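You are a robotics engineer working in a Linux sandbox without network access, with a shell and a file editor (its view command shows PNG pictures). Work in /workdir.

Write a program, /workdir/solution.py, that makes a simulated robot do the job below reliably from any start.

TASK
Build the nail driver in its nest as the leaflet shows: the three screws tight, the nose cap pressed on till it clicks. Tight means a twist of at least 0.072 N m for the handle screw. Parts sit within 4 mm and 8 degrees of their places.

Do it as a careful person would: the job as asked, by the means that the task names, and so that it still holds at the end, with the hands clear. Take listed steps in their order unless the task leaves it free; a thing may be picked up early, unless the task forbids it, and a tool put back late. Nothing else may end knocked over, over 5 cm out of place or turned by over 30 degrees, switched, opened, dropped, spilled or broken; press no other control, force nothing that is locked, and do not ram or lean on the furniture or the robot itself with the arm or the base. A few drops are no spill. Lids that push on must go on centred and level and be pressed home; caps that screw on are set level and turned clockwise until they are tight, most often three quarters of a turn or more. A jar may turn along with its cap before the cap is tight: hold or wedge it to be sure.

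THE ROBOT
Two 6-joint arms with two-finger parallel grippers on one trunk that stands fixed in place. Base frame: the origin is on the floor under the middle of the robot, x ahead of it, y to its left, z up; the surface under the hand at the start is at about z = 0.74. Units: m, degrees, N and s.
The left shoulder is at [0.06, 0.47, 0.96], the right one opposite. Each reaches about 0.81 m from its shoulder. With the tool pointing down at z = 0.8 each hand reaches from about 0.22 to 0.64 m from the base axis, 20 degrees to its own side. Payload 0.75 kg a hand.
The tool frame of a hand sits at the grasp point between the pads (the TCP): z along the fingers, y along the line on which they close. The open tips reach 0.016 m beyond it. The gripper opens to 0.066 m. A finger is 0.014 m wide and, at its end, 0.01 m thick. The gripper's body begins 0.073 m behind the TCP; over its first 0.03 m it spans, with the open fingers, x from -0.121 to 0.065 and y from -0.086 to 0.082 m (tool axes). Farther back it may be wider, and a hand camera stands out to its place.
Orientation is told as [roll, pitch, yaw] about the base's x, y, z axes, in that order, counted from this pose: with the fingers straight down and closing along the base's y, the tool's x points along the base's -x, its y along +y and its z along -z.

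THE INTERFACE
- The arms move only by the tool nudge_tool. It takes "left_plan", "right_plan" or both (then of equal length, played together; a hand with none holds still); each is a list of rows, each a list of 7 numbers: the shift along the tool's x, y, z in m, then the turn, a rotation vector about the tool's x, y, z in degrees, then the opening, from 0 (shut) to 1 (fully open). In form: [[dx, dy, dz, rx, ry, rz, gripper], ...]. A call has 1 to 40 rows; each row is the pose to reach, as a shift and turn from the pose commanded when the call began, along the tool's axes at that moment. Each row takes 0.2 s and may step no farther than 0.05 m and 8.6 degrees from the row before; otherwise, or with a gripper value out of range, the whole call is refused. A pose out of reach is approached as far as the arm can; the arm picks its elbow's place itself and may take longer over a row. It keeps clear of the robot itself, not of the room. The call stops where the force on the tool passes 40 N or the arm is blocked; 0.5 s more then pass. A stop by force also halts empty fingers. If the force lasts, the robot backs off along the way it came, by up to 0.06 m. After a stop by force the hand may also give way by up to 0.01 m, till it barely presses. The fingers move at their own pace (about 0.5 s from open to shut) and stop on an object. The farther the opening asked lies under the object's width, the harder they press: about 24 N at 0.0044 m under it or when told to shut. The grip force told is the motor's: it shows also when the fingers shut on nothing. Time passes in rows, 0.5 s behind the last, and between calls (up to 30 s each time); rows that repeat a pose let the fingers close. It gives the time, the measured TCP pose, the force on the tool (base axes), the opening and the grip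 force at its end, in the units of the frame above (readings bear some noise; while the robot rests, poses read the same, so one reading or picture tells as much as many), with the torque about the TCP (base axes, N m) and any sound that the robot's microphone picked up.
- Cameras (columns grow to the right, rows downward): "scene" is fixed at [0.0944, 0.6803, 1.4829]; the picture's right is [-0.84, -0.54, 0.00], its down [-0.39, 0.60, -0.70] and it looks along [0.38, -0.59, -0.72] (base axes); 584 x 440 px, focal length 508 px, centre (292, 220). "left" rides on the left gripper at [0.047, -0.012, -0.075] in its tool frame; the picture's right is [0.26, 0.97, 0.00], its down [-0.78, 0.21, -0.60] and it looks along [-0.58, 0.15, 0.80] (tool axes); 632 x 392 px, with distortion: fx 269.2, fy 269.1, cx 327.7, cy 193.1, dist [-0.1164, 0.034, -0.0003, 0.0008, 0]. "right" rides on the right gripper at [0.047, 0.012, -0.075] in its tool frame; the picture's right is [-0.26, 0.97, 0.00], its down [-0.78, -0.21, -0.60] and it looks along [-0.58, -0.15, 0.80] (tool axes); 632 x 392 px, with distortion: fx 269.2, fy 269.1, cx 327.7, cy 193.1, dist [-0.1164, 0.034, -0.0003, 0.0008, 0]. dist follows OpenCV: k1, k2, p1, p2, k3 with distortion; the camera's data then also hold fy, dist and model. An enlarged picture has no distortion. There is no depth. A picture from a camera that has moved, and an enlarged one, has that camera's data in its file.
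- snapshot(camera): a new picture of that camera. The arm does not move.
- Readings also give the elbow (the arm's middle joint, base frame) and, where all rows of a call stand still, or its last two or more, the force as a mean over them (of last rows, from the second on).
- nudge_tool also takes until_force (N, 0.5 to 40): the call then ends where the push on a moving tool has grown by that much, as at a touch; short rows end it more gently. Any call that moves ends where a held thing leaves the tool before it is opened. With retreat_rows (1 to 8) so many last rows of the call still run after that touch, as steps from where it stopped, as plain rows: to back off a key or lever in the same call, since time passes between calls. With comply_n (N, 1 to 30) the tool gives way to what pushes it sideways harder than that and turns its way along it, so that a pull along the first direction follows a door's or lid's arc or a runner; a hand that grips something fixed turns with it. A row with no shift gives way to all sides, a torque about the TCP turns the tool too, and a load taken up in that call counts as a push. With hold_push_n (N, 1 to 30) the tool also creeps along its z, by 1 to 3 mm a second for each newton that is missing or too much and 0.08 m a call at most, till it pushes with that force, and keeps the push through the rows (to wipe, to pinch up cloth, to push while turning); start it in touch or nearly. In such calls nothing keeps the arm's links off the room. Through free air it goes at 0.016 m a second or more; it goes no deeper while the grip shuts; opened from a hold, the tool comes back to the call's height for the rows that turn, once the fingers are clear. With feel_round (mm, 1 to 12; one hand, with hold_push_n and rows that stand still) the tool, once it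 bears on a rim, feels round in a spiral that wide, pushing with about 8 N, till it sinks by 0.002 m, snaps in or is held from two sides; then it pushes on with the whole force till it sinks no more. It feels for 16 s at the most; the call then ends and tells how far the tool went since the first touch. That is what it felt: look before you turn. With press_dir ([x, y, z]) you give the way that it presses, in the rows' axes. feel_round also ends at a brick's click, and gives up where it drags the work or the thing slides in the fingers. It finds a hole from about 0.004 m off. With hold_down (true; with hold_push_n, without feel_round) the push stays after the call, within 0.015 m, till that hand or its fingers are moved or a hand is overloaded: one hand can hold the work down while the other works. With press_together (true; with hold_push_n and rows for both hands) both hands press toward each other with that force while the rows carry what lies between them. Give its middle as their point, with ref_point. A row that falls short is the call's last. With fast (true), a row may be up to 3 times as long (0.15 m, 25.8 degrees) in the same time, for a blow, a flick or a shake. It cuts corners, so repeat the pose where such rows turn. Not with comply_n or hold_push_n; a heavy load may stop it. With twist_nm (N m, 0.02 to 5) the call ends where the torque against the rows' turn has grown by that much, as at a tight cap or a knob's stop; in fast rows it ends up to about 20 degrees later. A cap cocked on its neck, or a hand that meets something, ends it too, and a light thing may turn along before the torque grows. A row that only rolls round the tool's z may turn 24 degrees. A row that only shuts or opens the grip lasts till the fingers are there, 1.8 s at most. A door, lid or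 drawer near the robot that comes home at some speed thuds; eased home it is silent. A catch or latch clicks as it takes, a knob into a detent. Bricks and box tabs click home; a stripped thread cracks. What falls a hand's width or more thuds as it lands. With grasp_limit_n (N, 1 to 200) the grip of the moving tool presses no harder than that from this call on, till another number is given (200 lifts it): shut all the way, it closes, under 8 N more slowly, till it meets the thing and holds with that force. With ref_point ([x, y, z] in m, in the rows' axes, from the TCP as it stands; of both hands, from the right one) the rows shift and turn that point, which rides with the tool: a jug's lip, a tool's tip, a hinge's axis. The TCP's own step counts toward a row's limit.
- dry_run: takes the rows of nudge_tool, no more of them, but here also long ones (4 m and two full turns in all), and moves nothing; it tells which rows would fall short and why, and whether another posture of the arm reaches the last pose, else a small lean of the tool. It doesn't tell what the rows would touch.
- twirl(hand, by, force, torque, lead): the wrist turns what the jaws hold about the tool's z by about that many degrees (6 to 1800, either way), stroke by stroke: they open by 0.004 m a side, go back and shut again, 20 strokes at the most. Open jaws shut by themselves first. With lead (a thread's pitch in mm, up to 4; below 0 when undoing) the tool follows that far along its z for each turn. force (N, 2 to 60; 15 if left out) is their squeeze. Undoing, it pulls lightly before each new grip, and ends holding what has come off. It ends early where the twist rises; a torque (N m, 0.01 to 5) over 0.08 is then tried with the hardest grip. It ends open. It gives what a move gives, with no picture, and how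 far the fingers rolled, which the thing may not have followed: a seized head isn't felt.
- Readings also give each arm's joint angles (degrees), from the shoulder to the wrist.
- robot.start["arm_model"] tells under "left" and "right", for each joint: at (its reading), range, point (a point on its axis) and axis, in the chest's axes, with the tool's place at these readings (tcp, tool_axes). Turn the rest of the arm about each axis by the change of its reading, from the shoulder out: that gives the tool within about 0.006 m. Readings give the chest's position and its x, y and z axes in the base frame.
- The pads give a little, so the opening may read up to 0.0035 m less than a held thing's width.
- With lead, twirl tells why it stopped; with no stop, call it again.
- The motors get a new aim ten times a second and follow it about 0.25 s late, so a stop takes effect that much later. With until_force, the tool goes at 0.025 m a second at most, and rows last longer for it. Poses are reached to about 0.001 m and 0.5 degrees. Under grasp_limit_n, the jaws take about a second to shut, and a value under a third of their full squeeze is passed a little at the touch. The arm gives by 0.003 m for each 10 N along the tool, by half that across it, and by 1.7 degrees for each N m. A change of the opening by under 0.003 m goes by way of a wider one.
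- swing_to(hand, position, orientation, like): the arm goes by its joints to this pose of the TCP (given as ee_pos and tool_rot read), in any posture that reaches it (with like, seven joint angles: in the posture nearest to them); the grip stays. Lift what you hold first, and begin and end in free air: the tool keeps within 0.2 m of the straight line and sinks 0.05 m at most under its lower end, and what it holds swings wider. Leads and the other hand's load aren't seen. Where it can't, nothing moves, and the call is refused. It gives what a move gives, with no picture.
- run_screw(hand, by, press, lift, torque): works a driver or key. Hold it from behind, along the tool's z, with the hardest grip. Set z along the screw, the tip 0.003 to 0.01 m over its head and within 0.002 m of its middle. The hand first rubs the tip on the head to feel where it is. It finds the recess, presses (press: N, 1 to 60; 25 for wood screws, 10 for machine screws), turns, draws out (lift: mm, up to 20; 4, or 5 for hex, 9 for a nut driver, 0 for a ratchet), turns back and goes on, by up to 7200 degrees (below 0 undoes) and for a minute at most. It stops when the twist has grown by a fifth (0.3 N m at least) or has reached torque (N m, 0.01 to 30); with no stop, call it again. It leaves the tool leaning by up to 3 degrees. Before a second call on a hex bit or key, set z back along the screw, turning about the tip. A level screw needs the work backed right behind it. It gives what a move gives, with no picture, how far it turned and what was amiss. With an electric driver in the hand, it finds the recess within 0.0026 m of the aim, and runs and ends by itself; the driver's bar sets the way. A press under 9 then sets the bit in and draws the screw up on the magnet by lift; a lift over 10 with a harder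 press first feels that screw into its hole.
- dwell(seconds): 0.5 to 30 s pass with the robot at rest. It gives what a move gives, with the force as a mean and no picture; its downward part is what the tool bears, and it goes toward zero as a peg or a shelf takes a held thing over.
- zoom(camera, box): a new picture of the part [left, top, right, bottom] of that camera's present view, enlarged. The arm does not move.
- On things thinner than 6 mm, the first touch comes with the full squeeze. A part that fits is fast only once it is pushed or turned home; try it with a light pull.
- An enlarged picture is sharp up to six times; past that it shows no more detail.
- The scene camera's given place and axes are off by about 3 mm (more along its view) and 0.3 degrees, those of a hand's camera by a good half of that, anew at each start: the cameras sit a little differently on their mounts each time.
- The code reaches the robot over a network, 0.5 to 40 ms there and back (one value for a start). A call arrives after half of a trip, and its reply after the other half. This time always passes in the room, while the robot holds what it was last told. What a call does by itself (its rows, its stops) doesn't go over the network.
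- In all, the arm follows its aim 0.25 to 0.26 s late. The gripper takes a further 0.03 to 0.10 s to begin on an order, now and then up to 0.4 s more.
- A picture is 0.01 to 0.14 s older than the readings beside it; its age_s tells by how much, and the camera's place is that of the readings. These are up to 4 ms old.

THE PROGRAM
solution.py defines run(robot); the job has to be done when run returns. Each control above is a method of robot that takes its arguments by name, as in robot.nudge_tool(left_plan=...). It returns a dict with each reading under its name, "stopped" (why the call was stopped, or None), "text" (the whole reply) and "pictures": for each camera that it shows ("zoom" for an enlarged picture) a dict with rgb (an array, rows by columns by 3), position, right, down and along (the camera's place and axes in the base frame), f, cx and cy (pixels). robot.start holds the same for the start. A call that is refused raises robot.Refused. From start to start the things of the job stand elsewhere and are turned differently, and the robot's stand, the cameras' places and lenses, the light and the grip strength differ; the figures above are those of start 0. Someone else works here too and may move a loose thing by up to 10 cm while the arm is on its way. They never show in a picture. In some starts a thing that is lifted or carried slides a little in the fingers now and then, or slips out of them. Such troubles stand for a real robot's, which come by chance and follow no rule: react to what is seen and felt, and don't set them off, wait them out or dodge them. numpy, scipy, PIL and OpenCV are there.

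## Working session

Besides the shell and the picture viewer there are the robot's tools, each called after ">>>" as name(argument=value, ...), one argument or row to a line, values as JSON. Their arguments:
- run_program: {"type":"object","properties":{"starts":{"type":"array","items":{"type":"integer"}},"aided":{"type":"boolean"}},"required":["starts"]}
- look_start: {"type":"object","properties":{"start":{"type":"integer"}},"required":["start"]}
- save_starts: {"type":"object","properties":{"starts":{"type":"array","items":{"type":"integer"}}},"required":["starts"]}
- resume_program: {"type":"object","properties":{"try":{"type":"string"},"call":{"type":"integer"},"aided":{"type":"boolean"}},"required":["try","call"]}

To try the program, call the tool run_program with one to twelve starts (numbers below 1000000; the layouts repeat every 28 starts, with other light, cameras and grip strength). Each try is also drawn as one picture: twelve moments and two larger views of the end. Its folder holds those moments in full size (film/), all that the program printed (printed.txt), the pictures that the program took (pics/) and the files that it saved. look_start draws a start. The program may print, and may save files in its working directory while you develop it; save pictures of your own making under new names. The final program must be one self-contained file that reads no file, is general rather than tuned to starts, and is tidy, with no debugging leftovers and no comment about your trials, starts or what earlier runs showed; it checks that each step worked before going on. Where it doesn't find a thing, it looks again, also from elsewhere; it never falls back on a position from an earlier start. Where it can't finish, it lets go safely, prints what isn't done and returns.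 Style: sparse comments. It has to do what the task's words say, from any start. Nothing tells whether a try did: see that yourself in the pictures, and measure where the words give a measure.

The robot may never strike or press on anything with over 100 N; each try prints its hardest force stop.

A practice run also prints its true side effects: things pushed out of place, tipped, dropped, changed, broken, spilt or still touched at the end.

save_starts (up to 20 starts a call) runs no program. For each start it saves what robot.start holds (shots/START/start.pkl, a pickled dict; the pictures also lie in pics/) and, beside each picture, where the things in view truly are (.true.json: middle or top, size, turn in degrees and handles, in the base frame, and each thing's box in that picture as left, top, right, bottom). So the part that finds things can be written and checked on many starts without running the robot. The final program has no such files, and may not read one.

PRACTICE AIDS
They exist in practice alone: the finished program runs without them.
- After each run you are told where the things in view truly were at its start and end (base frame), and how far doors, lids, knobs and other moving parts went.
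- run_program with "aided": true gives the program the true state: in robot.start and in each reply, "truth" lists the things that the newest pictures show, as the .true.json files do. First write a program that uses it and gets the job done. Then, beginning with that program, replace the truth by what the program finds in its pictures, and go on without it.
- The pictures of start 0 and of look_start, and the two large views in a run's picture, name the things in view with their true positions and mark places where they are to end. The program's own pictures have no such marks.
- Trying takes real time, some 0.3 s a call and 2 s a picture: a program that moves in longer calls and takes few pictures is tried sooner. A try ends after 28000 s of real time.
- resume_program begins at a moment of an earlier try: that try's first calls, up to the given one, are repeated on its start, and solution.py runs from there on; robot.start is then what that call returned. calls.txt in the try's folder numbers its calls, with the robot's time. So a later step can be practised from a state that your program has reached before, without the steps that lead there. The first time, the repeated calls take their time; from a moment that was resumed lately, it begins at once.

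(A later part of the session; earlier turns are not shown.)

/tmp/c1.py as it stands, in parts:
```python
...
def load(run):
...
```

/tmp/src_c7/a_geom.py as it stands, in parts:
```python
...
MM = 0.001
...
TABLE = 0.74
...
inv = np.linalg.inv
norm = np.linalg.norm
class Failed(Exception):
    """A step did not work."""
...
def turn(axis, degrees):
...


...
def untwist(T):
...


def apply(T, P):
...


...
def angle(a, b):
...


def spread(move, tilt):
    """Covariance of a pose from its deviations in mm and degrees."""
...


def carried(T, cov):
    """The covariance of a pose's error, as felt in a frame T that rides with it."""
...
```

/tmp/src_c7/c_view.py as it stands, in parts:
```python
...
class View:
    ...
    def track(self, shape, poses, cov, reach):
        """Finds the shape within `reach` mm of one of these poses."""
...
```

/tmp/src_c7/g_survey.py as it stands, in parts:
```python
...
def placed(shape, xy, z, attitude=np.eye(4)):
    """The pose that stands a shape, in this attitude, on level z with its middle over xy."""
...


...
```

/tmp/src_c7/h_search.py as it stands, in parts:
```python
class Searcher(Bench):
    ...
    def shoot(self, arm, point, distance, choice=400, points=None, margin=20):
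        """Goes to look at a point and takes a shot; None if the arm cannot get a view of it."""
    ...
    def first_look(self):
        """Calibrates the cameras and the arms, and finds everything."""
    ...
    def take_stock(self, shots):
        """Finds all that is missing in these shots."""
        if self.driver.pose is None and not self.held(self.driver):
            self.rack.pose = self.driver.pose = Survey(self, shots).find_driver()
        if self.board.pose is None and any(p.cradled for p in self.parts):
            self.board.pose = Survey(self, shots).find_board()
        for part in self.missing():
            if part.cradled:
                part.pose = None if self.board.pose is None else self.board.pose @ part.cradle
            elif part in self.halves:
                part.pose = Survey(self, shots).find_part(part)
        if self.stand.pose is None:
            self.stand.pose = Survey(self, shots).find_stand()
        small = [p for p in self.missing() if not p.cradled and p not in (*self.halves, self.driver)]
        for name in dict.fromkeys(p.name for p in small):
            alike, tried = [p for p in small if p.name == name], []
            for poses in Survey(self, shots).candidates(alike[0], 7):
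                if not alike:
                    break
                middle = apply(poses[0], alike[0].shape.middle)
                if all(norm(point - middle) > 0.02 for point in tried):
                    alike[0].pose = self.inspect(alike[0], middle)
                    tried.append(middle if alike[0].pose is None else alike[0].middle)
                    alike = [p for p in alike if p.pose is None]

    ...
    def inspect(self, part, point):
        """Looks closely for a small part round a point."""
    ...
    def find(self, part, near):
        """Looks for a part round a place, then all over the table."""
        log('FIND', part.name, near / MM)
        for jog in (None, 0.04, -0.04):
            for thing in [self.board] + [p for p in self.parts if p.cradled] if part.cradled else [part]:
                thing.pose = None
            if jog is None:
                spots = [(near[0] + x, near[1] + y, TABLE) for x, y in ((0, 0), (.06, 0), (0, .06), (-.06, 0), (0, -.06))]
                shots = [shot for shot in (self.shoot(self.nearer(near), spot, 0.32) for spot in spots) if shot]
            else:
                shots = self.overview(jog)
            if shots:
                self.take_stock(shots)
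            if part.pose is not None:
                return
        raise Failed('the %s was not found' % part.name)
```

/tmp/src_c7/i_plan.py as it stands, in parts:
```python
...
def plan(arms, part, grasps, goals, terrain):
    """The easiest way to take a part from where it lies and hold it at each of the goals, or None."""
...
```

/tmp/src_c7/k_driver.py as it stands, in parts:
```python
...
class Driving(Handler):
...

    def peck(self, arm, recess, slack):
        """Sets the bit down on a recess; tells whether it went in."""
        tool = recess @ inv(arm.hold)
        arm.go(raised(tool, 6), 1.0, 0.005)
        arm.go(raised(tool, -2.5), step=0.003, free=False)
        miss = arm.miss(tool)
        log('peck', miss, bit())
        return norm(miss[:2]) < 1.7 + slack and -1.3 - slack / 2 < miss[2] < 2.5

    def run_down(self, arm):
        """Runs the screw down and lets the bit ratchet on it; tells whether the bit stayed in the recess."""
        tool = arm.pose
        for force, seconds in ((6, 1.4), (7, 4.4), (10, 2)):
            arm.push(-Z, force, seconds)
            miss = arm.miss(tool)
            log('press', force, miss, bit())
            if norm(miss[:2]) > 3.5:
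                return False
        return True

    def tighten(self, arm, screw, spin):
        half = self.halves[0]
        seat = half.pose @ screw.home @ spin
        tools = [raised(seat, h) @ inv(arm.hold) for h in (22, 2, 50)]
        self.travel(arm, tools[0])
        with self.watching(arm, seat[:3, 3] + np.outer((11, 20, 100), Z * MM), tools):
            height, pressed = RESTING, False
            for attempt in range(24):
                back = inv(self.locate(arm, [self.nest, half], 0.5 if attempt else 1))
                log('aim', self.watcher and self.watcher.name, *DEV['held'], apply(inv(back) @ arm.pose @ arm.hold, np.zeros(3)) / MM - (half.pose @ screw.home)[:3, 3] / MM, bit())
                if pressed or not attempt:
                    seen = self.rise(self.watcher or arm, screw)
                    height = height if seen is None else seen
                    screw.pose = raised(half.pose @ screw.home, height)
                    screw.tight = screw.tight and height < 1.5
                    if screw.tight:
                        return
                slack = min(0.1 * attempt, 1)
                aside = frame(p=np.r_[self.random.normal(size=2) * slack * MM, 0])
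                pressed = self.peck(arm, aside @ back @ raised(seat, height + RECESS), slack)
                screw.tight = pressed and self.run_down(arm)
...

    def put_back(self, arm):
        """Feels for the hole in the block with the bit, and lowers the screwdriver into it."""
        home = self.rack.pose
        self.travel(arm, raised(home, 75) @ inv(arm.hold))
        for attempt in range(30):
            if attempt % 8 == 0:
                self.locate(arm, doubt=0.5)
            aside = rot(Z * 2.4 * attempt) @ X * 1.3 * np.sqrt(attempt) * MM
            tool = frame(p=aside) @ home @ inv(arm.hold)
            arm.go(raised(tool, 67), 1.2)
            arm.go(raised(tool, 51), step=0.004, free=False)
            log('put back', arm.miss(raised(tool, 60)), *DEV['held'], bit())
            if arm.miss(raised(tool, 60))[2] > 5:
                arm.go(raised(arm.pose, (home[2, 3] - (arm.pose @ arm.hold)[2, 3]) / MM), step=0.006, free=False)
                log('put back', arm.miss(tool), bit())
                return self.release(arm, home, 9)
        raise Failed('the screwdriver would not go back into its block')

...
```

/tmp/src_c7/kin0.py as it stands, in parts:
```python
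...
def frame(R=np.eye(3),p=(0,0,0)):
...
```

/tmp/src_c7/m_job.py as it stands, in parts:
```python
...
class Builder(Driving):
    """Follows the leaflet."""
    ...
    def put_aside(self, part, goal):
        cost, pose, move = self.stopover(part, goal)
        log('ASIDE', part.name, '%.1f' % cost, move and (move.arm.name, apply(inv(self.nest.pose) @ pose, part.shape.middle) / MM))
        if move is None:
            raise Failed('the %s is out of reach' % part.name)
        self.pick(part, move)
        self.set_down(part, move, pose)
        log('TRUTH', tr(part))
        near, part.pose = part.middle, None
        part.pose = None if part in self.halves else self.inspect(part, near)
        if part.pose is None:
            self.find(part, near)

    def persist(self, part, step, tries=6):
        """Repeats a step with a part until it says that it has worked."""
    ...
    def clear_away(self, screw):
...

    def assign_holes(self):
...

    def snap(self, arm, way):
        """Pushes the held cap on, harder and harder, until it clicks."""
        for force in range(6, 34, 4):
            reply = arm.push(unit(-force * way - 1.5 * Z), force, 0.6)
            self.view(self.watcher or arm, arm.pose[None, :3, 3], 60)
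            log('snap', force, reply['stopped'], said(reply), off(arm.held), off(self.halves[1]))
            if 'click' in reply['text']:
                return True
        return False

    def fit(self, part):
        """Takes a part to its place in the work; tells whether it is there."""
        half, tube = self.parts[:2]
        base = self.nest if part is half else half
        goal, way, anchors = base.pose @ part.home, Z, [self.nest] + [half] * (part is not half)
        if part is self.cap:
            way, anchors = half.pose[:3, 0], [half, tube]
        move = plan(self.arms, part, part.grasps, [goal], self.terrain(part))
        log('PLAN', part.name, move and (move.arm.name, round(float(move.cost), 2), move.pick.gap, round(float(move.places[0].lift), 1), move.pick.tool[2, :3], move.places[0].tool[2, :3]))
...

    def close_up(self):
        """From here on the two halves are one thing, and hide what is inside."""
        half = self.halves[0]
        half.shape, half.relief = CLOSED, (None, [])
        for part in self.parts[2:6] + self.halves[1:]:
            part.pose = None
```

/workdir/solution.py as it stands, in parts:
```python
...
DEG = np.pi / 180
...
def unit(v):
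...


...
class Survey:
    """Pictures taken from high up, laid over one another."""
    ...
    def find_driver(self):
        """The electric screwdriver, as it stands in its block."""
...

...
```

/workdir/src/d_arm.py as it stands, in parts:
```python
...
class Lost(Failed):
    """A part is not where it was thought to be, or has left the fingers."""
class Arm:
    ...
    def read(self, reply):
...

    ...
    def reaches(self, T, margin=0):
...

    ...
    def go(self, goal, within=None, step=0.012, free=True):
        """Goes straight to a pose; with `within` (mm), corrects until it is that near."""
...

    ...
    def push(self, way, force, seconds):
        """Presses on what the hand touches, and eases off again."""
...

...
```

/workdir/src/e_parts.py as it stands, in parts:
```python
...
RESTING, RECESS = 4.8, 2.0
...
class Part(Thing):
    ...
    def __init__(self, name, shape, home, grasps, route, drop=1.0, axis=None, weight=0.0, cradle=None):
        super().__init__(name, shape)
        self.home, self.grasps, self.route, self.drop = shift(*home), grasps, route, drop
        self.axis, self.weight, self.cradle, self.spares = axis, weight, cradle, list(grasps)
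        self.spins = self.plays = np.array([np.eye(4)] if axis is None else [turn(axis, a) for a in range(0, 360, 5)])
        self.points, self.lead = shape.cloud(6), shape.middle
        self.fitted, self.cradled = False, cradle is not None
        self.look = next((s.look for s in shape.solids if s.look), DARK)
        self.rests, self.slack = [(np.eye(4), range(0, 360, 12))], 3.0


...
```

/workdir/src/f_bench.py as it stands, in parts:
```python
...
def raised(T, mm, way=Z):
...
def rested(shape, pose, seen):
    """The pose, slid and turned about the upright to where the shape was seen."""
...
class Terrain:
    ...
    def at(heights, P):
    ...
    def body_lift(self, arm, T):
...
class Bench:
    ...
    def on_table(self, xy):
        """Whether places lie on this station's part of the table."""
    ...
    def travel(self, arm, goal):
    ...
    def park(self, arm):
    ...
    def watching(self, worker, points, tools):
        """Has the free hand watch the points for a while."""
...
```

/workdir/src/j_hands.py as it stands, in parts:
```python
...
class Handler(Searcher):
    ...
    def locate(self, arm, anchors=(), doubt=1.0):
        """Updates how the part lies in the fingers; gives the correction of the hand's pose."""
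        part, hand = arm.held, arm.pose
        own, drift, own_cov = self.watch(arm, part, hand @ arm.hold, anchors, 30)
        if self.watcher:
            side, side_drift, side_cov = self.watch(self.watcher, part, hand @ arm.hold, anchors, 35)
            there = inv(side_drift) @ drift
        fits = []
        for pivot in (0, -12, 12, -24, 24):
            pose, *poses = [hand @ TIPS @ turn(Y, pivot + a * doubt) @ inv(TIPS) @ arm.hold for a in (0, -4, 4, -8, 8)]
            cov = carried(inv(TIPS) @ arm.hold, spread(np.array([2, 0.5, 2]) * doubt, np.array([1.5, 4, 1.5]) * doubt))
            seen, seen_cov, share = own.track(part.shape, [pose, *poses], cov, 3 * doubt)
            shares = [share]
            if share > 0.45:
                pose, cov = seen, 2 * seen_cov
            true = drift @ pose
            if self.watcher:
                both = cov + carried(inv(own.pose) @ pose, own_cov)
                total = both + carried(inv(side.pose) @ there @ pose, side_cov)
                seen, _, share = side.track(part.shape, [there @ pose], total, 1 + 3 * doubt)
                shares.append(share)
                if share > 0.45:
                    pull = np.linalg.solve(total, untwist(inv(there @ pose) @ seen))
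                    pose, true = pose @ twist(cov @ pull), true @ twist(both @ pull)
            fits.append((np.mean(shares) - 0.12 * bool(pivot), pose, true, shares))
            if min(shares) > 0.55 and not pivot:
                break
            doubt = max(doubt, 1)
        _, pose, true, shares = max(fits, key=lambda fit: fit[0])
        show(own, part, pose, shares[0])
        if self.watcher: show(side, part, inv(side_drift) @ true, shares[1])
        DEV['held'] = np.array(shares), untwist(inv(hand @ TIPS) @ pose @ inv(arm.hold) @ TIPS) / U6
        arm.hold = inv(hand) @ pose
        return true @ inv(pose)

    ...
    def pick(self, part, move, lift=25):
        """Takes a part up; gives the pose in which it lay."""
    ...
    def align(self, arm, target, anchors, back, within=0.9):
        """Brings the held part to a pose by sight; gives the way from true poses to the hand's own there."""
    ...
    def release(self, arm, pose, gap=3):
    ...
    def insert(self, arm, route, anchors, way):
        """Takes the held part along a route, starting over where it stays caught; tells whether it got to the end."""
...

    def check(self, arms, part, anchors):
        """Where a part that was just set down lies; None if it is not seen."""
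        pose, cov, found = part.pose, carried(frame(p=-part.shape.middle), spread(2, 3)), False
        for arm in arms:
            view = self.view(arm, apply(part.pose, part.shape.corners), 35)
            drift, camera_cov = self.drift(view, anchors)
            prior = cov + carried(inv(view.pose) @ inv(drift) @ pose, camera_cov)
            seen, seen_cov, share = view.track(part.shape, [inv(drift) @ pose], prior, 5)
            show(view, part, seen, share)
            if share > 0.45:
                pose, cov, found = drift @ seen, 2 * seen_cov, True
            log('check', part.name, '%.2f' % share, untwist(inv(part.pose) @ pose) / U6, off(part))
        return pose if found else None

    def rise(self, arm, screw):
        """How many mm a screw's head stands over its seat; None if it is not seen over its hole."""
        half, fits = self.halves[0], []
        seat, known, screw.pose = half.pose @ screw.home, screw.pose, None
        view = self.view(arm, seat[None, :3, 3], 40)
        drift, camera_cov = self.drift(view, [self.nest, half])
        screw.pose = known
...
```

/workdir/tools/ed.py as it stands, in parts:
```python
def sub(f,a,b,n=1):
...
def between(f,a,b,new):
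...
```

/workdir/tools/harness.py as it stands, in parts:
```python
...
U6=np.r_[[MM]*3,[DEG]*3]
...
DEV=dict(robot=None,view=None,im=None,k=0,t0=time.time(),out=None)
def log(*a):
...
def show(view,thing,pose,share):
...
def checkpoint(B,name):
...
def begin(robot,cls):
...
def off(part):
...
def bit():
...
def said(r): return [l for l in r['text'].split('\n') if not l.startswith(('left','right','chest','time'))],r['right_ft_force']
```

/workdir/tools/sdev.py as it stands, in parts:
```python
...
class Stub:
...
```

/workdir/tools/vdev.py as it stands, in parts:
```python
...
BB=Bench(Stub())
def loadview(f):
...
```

```bash
cd /workdir; cat > /tmp/e2.py <<'E'
exec(open('/workdir/tools/ed.py').read())
sub('j_hands.py',"""        for pivot in (0, -12, 12, -24, 24):
""","""        for pivot, doubt, cost in ((0, doubt, 0), (0, 2, 0.07), *[(a, 1, 0.12) for a in (-12, 12, -24, 24)]):
""")
sub('j_hands.py',"""            fits.append((np.mean(shares) - 0.12 * bool(pivot), pose, true, shares))
            if min(shares) > 0.55 and not pivot:
                break
            doubt = max(doubt, 1)
""","""            fits.append((np.mean(shares) - cost, pose, true, shares))
            if min(shares) - cost > 0.58:
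                break
""")
between('j_hands.py',"    def check(","    def rise(",'''    def check(self, views, part, anchors):
        """Where a part that was just let go lies, in its place or on top of it; None if it is not seen."""
        middle, drifts, fits = frame(p=part.shape.middle), [self.drift(view, anchors) for view in views], []
        known = self.nest.pose[:3, :3]
        for k, (up, tilt) in enumerate([(0, 0 * X), (8, 0 * X)] + [(6, a * s) for a in (known[:, 0], known[:, 1], Z) for s in (-14, 14)]):
            pose = raised(frame(p=part.middle) @ turn(tilt, 1) @ frame(p=-part.middle) @ part.pose, up)
            cov, shares = carried(inv(middle), spread(2, 5 if k else 3)), []
            for view, (drift, camera_cov) in zip(views, drifts):
                prior = cov + carried(inv(view.pose) @ inv(drift) @ pose, camera_cov)
                seen, seen_cov, share = view.track(part.shape, [inv(drift) @ pose], prior, 5 if not any(s > 0.45 for s in shares) else 3)
                shares.append(share)
                if share > 0.45:
                    pose, cov = drift @ seen, 2 * seen_cov
            fits.append((np.mean(shares) - 0.1 * bool(k), pose, shares, k))
            if min(shares) > 0.65 and not k:
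                break
        _, pose, shares, k = max(fits, key=lambda fit: fit[0])
        for v, d, s in zip(views, drifts, shares): show(v, part, inv(d[0]) @ pose, s)
        log('check', part.name, k, np.array(shares), np.array([f[0] for f in fits]), untwist(inv(part.pose @ middle) @ pose @ middle) / U6, off(part))
        return pose if max(shares) > 0.5 else None

    def astray(self, part, pose):
        """Whether a part that is seen at a pose is out of its place."""
        axes = np.eye(3) if part.axis is None else [part.axis]
        miss = (apply(pose, part.shape.middle) - part.middle) / MM
        tilt = max(angle(pose[:3, :3] @ axis, part.pose[:3, :3] @ axis) for axis in axes)
        return norm(miss[:2]) > 4 or miss[2] > 1 + part.slack / 1.3 or tilt > (2 if part in self.halves else 9)

''')
between('k_driver.py',"    def peck(","    def put_back(",'''    def peck(self, arm, recess, slack):
        """Sets the bit down on a recess; tells whether it went in."""
        tool = recess @ inv(arm.hold)
        arm.go(raised(tool, -2.5), step=0.003, free=False)
        miss = arm.miss(tool)
        log('peck', miss, bit())
        return norm(miss[:2]) < 2 + slack and -1.4 - slack < miss[2] < 2.5 + slack

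    def run_down(self, arm):
        """Runs the screw down and lets the bit ratchet on it; tells whether the bit stayed in the recess."""
        tool = arm.pose
        for force, seconds in ((6, 1.4), (7, 4.4), (10, 2)):
            reply = arm.push(-Z, force, seconds)
            miss = arm.miss(tool)
            log('press', force, miss, bit(), said(reply), reply[arm.name + '_moment'])
            if norm(miss[:2]) > 3.5:
                return False
        return True

    def tighten(self, arm, screw, spin):
        half = self.halves[0]
        seat, anchors = half.pose @ screw.home @ spin, [self.nest, half]
        tools = [raised(seat, h) @ inv(arm.hold) for h in (22, 2, 50)]
        self.travel(arm, tools[0])
        with self.watching(arm, seat[:3, 3] + np.outer((11, 20, 92, 122), Z * MM), tools):
            height, driven = RESTING, False
            for attempt in range(14):
                seen = self.rise(self.watcher or arm, screw)
                height = seen if seen is not None else 0 if driven else height
                screw.pose = raised(half.pose @ screw.home, height)
                if driven and height < 1.5:
                    screw.tight = True
                    return
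                slack = min(0.15 * attempt, 1)
                recess = frame(p=np.r_[self.random.normal(size=2) * slack * MM, 0]) @ raised(seat, height + RECESS)
                back = self.align(arm, raised(recess, 6.5), anchors, inv(self.locate(arm, anchors)), 1.1)
                log('aim', self.watcher and self.watcher.name, apply(inv(back) @ arm.pose @ arm.hold, np.zeros(3)) / MM - seat[:3, 3] / MM, bit())
                driven = self.peck(arm, back @ recess, slack) and self.run_down(arm)
                arm.go(raised(arm.pose, 9 + (height if driven else 0)))
        raise Failed('a screw would not tighten')

''')
between('m_job.py',"    def fit(","    def close_up(",'''    def verify(self, part, anchors, arms):
        """Looks at a part that was just let go; tells whether it is in its place, and notes where else it is."""
        if part.name == 'screw':
            heights = [h for h in (self.rise(arm, part) for arm in arms) if h is not None]
            part.pose = raised(part.pose, np.mean(heights)) if heights else part.pose
            return bool(heights) or None
        seen = self.check([self.view(arm, apply(part.pose, part.shape.corners), 35) for arm in arms], part, anchors)
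        if seen is None:
            return None
        if self.astray(part, seen):
            part.pose = seen
            return False
        if part is self.halves[0]:
            part.pose = rested(part.shape, part.pose, seen)
        return True

    def fit(self, part):
        """Takes a part to its place in the work; tells whether it is there."""
        half, tube = self.parts[:2]
        base = self.nest if part is half else half
        goal, way, anchors = base.pose @ part.home, Z, [self.nest] + [half] * (part is not half)
        if part is self.cap:
            way, anchors = half.pose[:3, 0], [half, tube]
        move = plan(self.arms, part, part.grasps, [goal], self.terrain(part))
        log('PLAN', part.name, move and (move.arm.name, round(float(move.cost), 2), move.pick.gap, round(float(move.places[0].lift), 1), move.pick.tool[2, :3], move.places[0].tool[2, :3]))
        if move is None:
            self.put_aside(part, goal)
            return False
        arm, place = move.arm, move.places[0]
        self.pick(part, move)
        route = [raised(raised(goal @ place.spin, x, base.pose[:3, 0]), max(z, place.lift)) for x, z in part.route]
        tools = [T @ inv(arm.hold) for T in (raised(route[0], 8 if way is Z else 25), route[-1], raised(route[0], 35))]
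        self.travel(arm, tools[0])
        with self.watching(arm, apply(route[0], part.lead) + np.outer((2, 8), Z * MM), tools):
            arrived = self.insert(arm, route, anchors, way)
            if part is self.cap:
                arrived = arrived and self.snap(arm, way)
            self.release(arm, goal)
            there = self.verify(part, anchors, [a for a in (self.watcher, arm) if a])
        for choice in (100, 6, 6):
            if there is None and self.shoot(arm, part.middle, 0.2, choice):
                there = self.verify(part, anchors, [arm])
        log('TRUTH', part.name, arrived, there, off(part))
        if there is None:
            raise Lost(part)
        part.fitted = there and (arrived or part is not self.cap)
        return part.fitted

    def build(self):
        self.first_look()
        log('FOUND', [t.name for t in self.things if t.pose is None])
        checkpoint(self, 'looked')
        self.assign_holes()
        for screw in self.screws:
            self.persist(screw, lambda: self.clear_away(screw))
        for part in self.parts[:8]:
            checkpoint(self, part.name.replace(' ', '_'))
            self.persist(part, lambda: self.fit(part))
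        self.close_up()
        for k, screw in enumerate(self.screws):
            checkpoint(self, 'screw%d' % k)
            self.assign_holes()
            self.persist(screw, lambda: self.fit(screw))
        checkpoint(self, 'driver')
        self.persist(self.driver, self.drive)
        checkpoint(self, 'cap')
        self.persist(self.cap, lambda: self.fit(self.cap))

''')
open('/workdir/src/m_job.py','a').write('''
    def leave(self):
        """Puts down what is still held, and takes the hands away."""
        for arm in self.arms:
            part = arm.held
            if part is self.driver:
                self.put_back(arm)
            elif part:
                self.lay_down(arm)
        if self.active:
            self.park(self.active)

    def lay_down(self, arm):
        """Lowers the held part, as it is, onto the nearest free place."""
        part, terrain, pose = arm.held, self.terrain(), arm.pose @ arm.hold
        for step in sorted(self.random.normal(size=(600, 2)) * 0.12, key=norm):
            spot = placed(part.shape, pose[:2, 3] + step, TABLE, frame(pose[:3, :3]))
            points, tool = apply(spot, part.points), spot @ inv(arm.hold)
            if (terrain.at(terrain.wide, points).max() < TABLE + MM and self.on_table(points - 0.02 * X).all()
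                    and arm.reaches(tool, 3) and terrain.body_lift(arm, tool) < 0):
                self.travel(arm, raised(tool, 20))
                arm.go(tool, step=0.004, free=False)
                return self.release(arm, spot)

    def undone(self):
        steps = ['the %s is not in its place' % p.name for p in self.parts[:-1] if not p.fitted]
        steps += ['a screw is not tight' for screw in self.screws if not screw.tight]
        return steps + ['the screwdriver is not in its block'] * (self.driver.pose is None)
''')
sub('h_search.py',"""        log('FIND', part.name, near / MM)
""","""        log('FIND', part.name, near / MM)
        if not part.cradled and part not in (*self.halves, self.driver):
            part.pose = None
            part.pose = self.inspect(part, near)
            if part.pose is not None:
                return
""")
sub('m_job.py',"""        near, part.pose = part.middle, None
        part.pose = None if part in self.halves else self.inspect(part, near)
        if part.pose is None:
            self.find(part, near)
""","""        self.find(part, part.middle)
""")
E
python3 /tmp/e2.py; cat > tools/main_dev.py <<'E'
def run(robot):
    B=begin(robot,Builder)
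    try: B.build()
    except Exception: log(traceback.format_exc())
    try: B.leave()
    except Exception: log(traceback.format_exc())
    log('UNDONE',B.undone());print('UNDONE',B.undone()[:2])
    try: final()
    except Exception: log(traceback.format_exc())
E
cat >> tools/harness.py <<'E'
def final():
    B=DEV['B']
    for p in B.parts[:12]:
        log('FINAL',p.name,off(p))
E
```

```text
(no output)
```

```bash
cd /workdir; cat > /tmp/e3.py <<'E'
exec(open('/workdir/tools/ed.py').read())
between('m_job.py',"    def snap(","    def verify(",'''    def snap(self, arm, route, anchors, way):
        """Slides the held cap over the tube's end and pushes harder and harder, until it clicks."""
        for _ in range(4):
            if self.insert(arm, route, anchors, way):
                for force in range(6, 34, 4):
                    reply = arm.push(unit(-force * way - 1.5 * Z), force, 0.6)
                    self.view(self.watcher or arm, arm.pose[None, :3, 3], 60)
                    log('snap', force, reply['stopped'], said(reply), off(arm.held), off(self.parts[0]), off(self.parts[1]), apply(inv(self.parts[0].pose), (arm.pose @ arm.hold)[:3, 3]) / MM)
                    if 'click' in reply['text']:
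                        return
                    if reply['stopped']:
                        break
                arm.go(raised(arm.pose, 30, way))
        raise Failed('the cap would not click on')

''')
sub('m_job.py',"""            arrived = self.insert(arm, route, anchors, way)
            if part is self.cap:
                arrived = arrived and self.snap(arm, way)
            self.release(arm, goal)
""","""            arrived = (self.snap if part is self.cap else self.insert)(arm, route, anchors, way)
            self.release(arm, goal)
""")
sub('m_job.py',"""        if there is None:
            raise Lost(part)
        part.fitted = there and (arrived or part is not self.cap)
        return part.fitted
""","""        part.fitted = bool(there) or part is self.cap
        if there is None and not part.fitted:
            raise Lost(part)
        return part.fitted
""")
sub('h_search.py',"""            self.rack.pose = self.driver.pose = Survey(self, shots).find_driver()
""","""            self.driver.pose = Survey(self, shots).find_driver()
            self.rack.pose = self.rack.pose if self.driver.pose is None else self.driver.pose
""")
sub('h_search.py',"""        if not part.cradled and part not in""","""        part.cradled, part.sought = part.cradled and not part.sought, True
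        if not part.cradled and part not in""")
sub('e_parts.py',"self.fitted, self.cradled = False, cradle is not None","self.fitted, self.cradled, self.sought = False, cradle is not None, False")
E
python3 /tmp/e3.py; tools/build.sh tools/harness.py tools/main_dev.py; cat > /tmp/lint.py <<'E'
import ast,builtins,sys
src=open(sys.argv[1]).read();t=ast.parse(src)
names=set(dir(builtins))
for n in ast.walk(t):
    if isinstance(n,(ast.FunctionDef,ast.ClassDef)): names.add(n.name)
    if isinstance(n,ast.Name) and isinstance(n.ctx,ast.Store): names.add(n.id)
    if isinstance(n,ast.arg): names.add(n.arg)
    if isinstance(n,(ast.Import,ast.ImportFrom)): names|={(a.asname or a.name).split('.')[0] for a in n.names}
    if isinstance(n,ast.ExceptHandler) and n.name: names.add(n.name)
print('undefined',{n.id for n in ast.walk(t) if isinstance(n,ast.Name) and n.id not in names})
attrs={n.attr for n in ast.walk(t) if isinstance(n,ast.Attribute) and isinstance(n.ctx,ast.Store)}|names
print('self attrs',{n.attr for n in ast.walk(t) if isinstance(n,ast.Attribute) and isinstance(n.value,ast.Name) and n.value.id in('self','arm','part','view') and n.attr not in attrs})
used={n.id for n in ast.walk(t) if isinstance(n,ast.Name) and isinstance(n.ctx,ast.Load)}|{n.attr for n in ast.walk(t) if isinstance(n,ast.Attribute) and isinstance(n.ctx,ast.Load)}
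print('unused',{n.name for n in ast.walk(t) if isinstance(n,(ast.FunctionDef,ast.ClassDef)) and n.name not in used}|{n.id for n in ast.walk(t) if isinstance(n,ast.Name) and isinstance(n.ctx,ast.Store) and n.id not in used}|{n.attr for n in ast.walk(t) if isinstance(n,ast.Attribute) and isinstance(n.ctx,ast.Store) and n.attr not in used})
E
cp /tmp/lint.py tools/; python3 tools/lint.py solution.py
cat > /tmp/c6.py <<'E'
exec(open('/workdir/tools/vdev.py').read())
import os,time
def show(*a): pass
def log(*a): print(*a)
def off(p): return ''
np.set_printoptions(precision=2,suppress=True,linewidth=200)
U6=np.r_[[MM]*3,[DEG]*3]
run='runs/031_start58';L=[l for l in open(run+'/log.txt') if ' check ' in l]
order=['pegged_half','tube','buffer','ram','ram_spring','button_spring','button','drilled_half','screw0']
for k in range(8):
    H=Builder(Stub());BB=H;st=pickle.load(open(run+'/state_%s.pkl'%order[k+1],'rb'))
    for t,d in zip(H.things,st['things']): t.__dict__.update(d)
    p=H.parts[k]
    if p.pose is None: p.pose=H.parts[0].pose@p.home
    ns=[int(l.split()[0]) for l in L if 'check '+p.name+' 0' in l or 'check '+p.name+' 1' in l]
    views=[loadview(sorted(glob.glob(run+'/v%04d*.pkl'%n))[-1]) for n in ns][::-1]
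    t=time.time();seen=H.check(views,p,[H.nest]+[H.parts[0]]*(k>0));print(seen is not None and H.astray(p,seen),round(time.time()-t,1))
E
python3 /tmp/c6.py
```

```text
undefined set()
self attrs set()
unused {'restore', '__getattr__', 'run', '_', 'ROUND', 'on_level'}
check pegged half 0 [0.96 0.9 ] [0.93] [-0.   -0.03 -0.16  0.14 -0.03  0.05] 
False 0.4
check tube 0 [0.68 0.59] [0.64 0.31 0.51 0.52 0.27 0.31 0.13 0.13] [-0.78 -0.67 -0.95 -0.77 -0.04 -0.65] 
False 1.5
check buffer 0 [0.91 0.72] [0.82] [ 0.06 -0.44 -0.15 -0.04 -0.31  0.13] 
False 0.8
check ram 0 [0.84 0.75] [0.8] [ 0.44 -0.02 -0.04 -0.33 -0.77 -0.48] 
False 0.7
check ram spring 0 [1.   0.68] [0.84] [ 0.6  -0.58 -0.43  0.02  0.3  -0.29] 
False 0.7
check button spring 0 [0.83 0.82] [0.83] [ 0.66 -0.07 -0.01  0.18  0.46  0.03] 
False 0.8
check button 0 [0.64 0.66] [0.65 0.25 0.36 0.37 0.36 0.37 0.13 0.21] [-0.87  0.52 -0.38  0.21 -2.72  0.47] 
False 1.7
check drilled half 0 [0.64 0.83] [0.73 0.63 0.3  0.25 0.42 0.22 0.01 0.06] [ 0.16 -0.24  0.15  0.27 -0.34 -0.12] 
False 1.5
```

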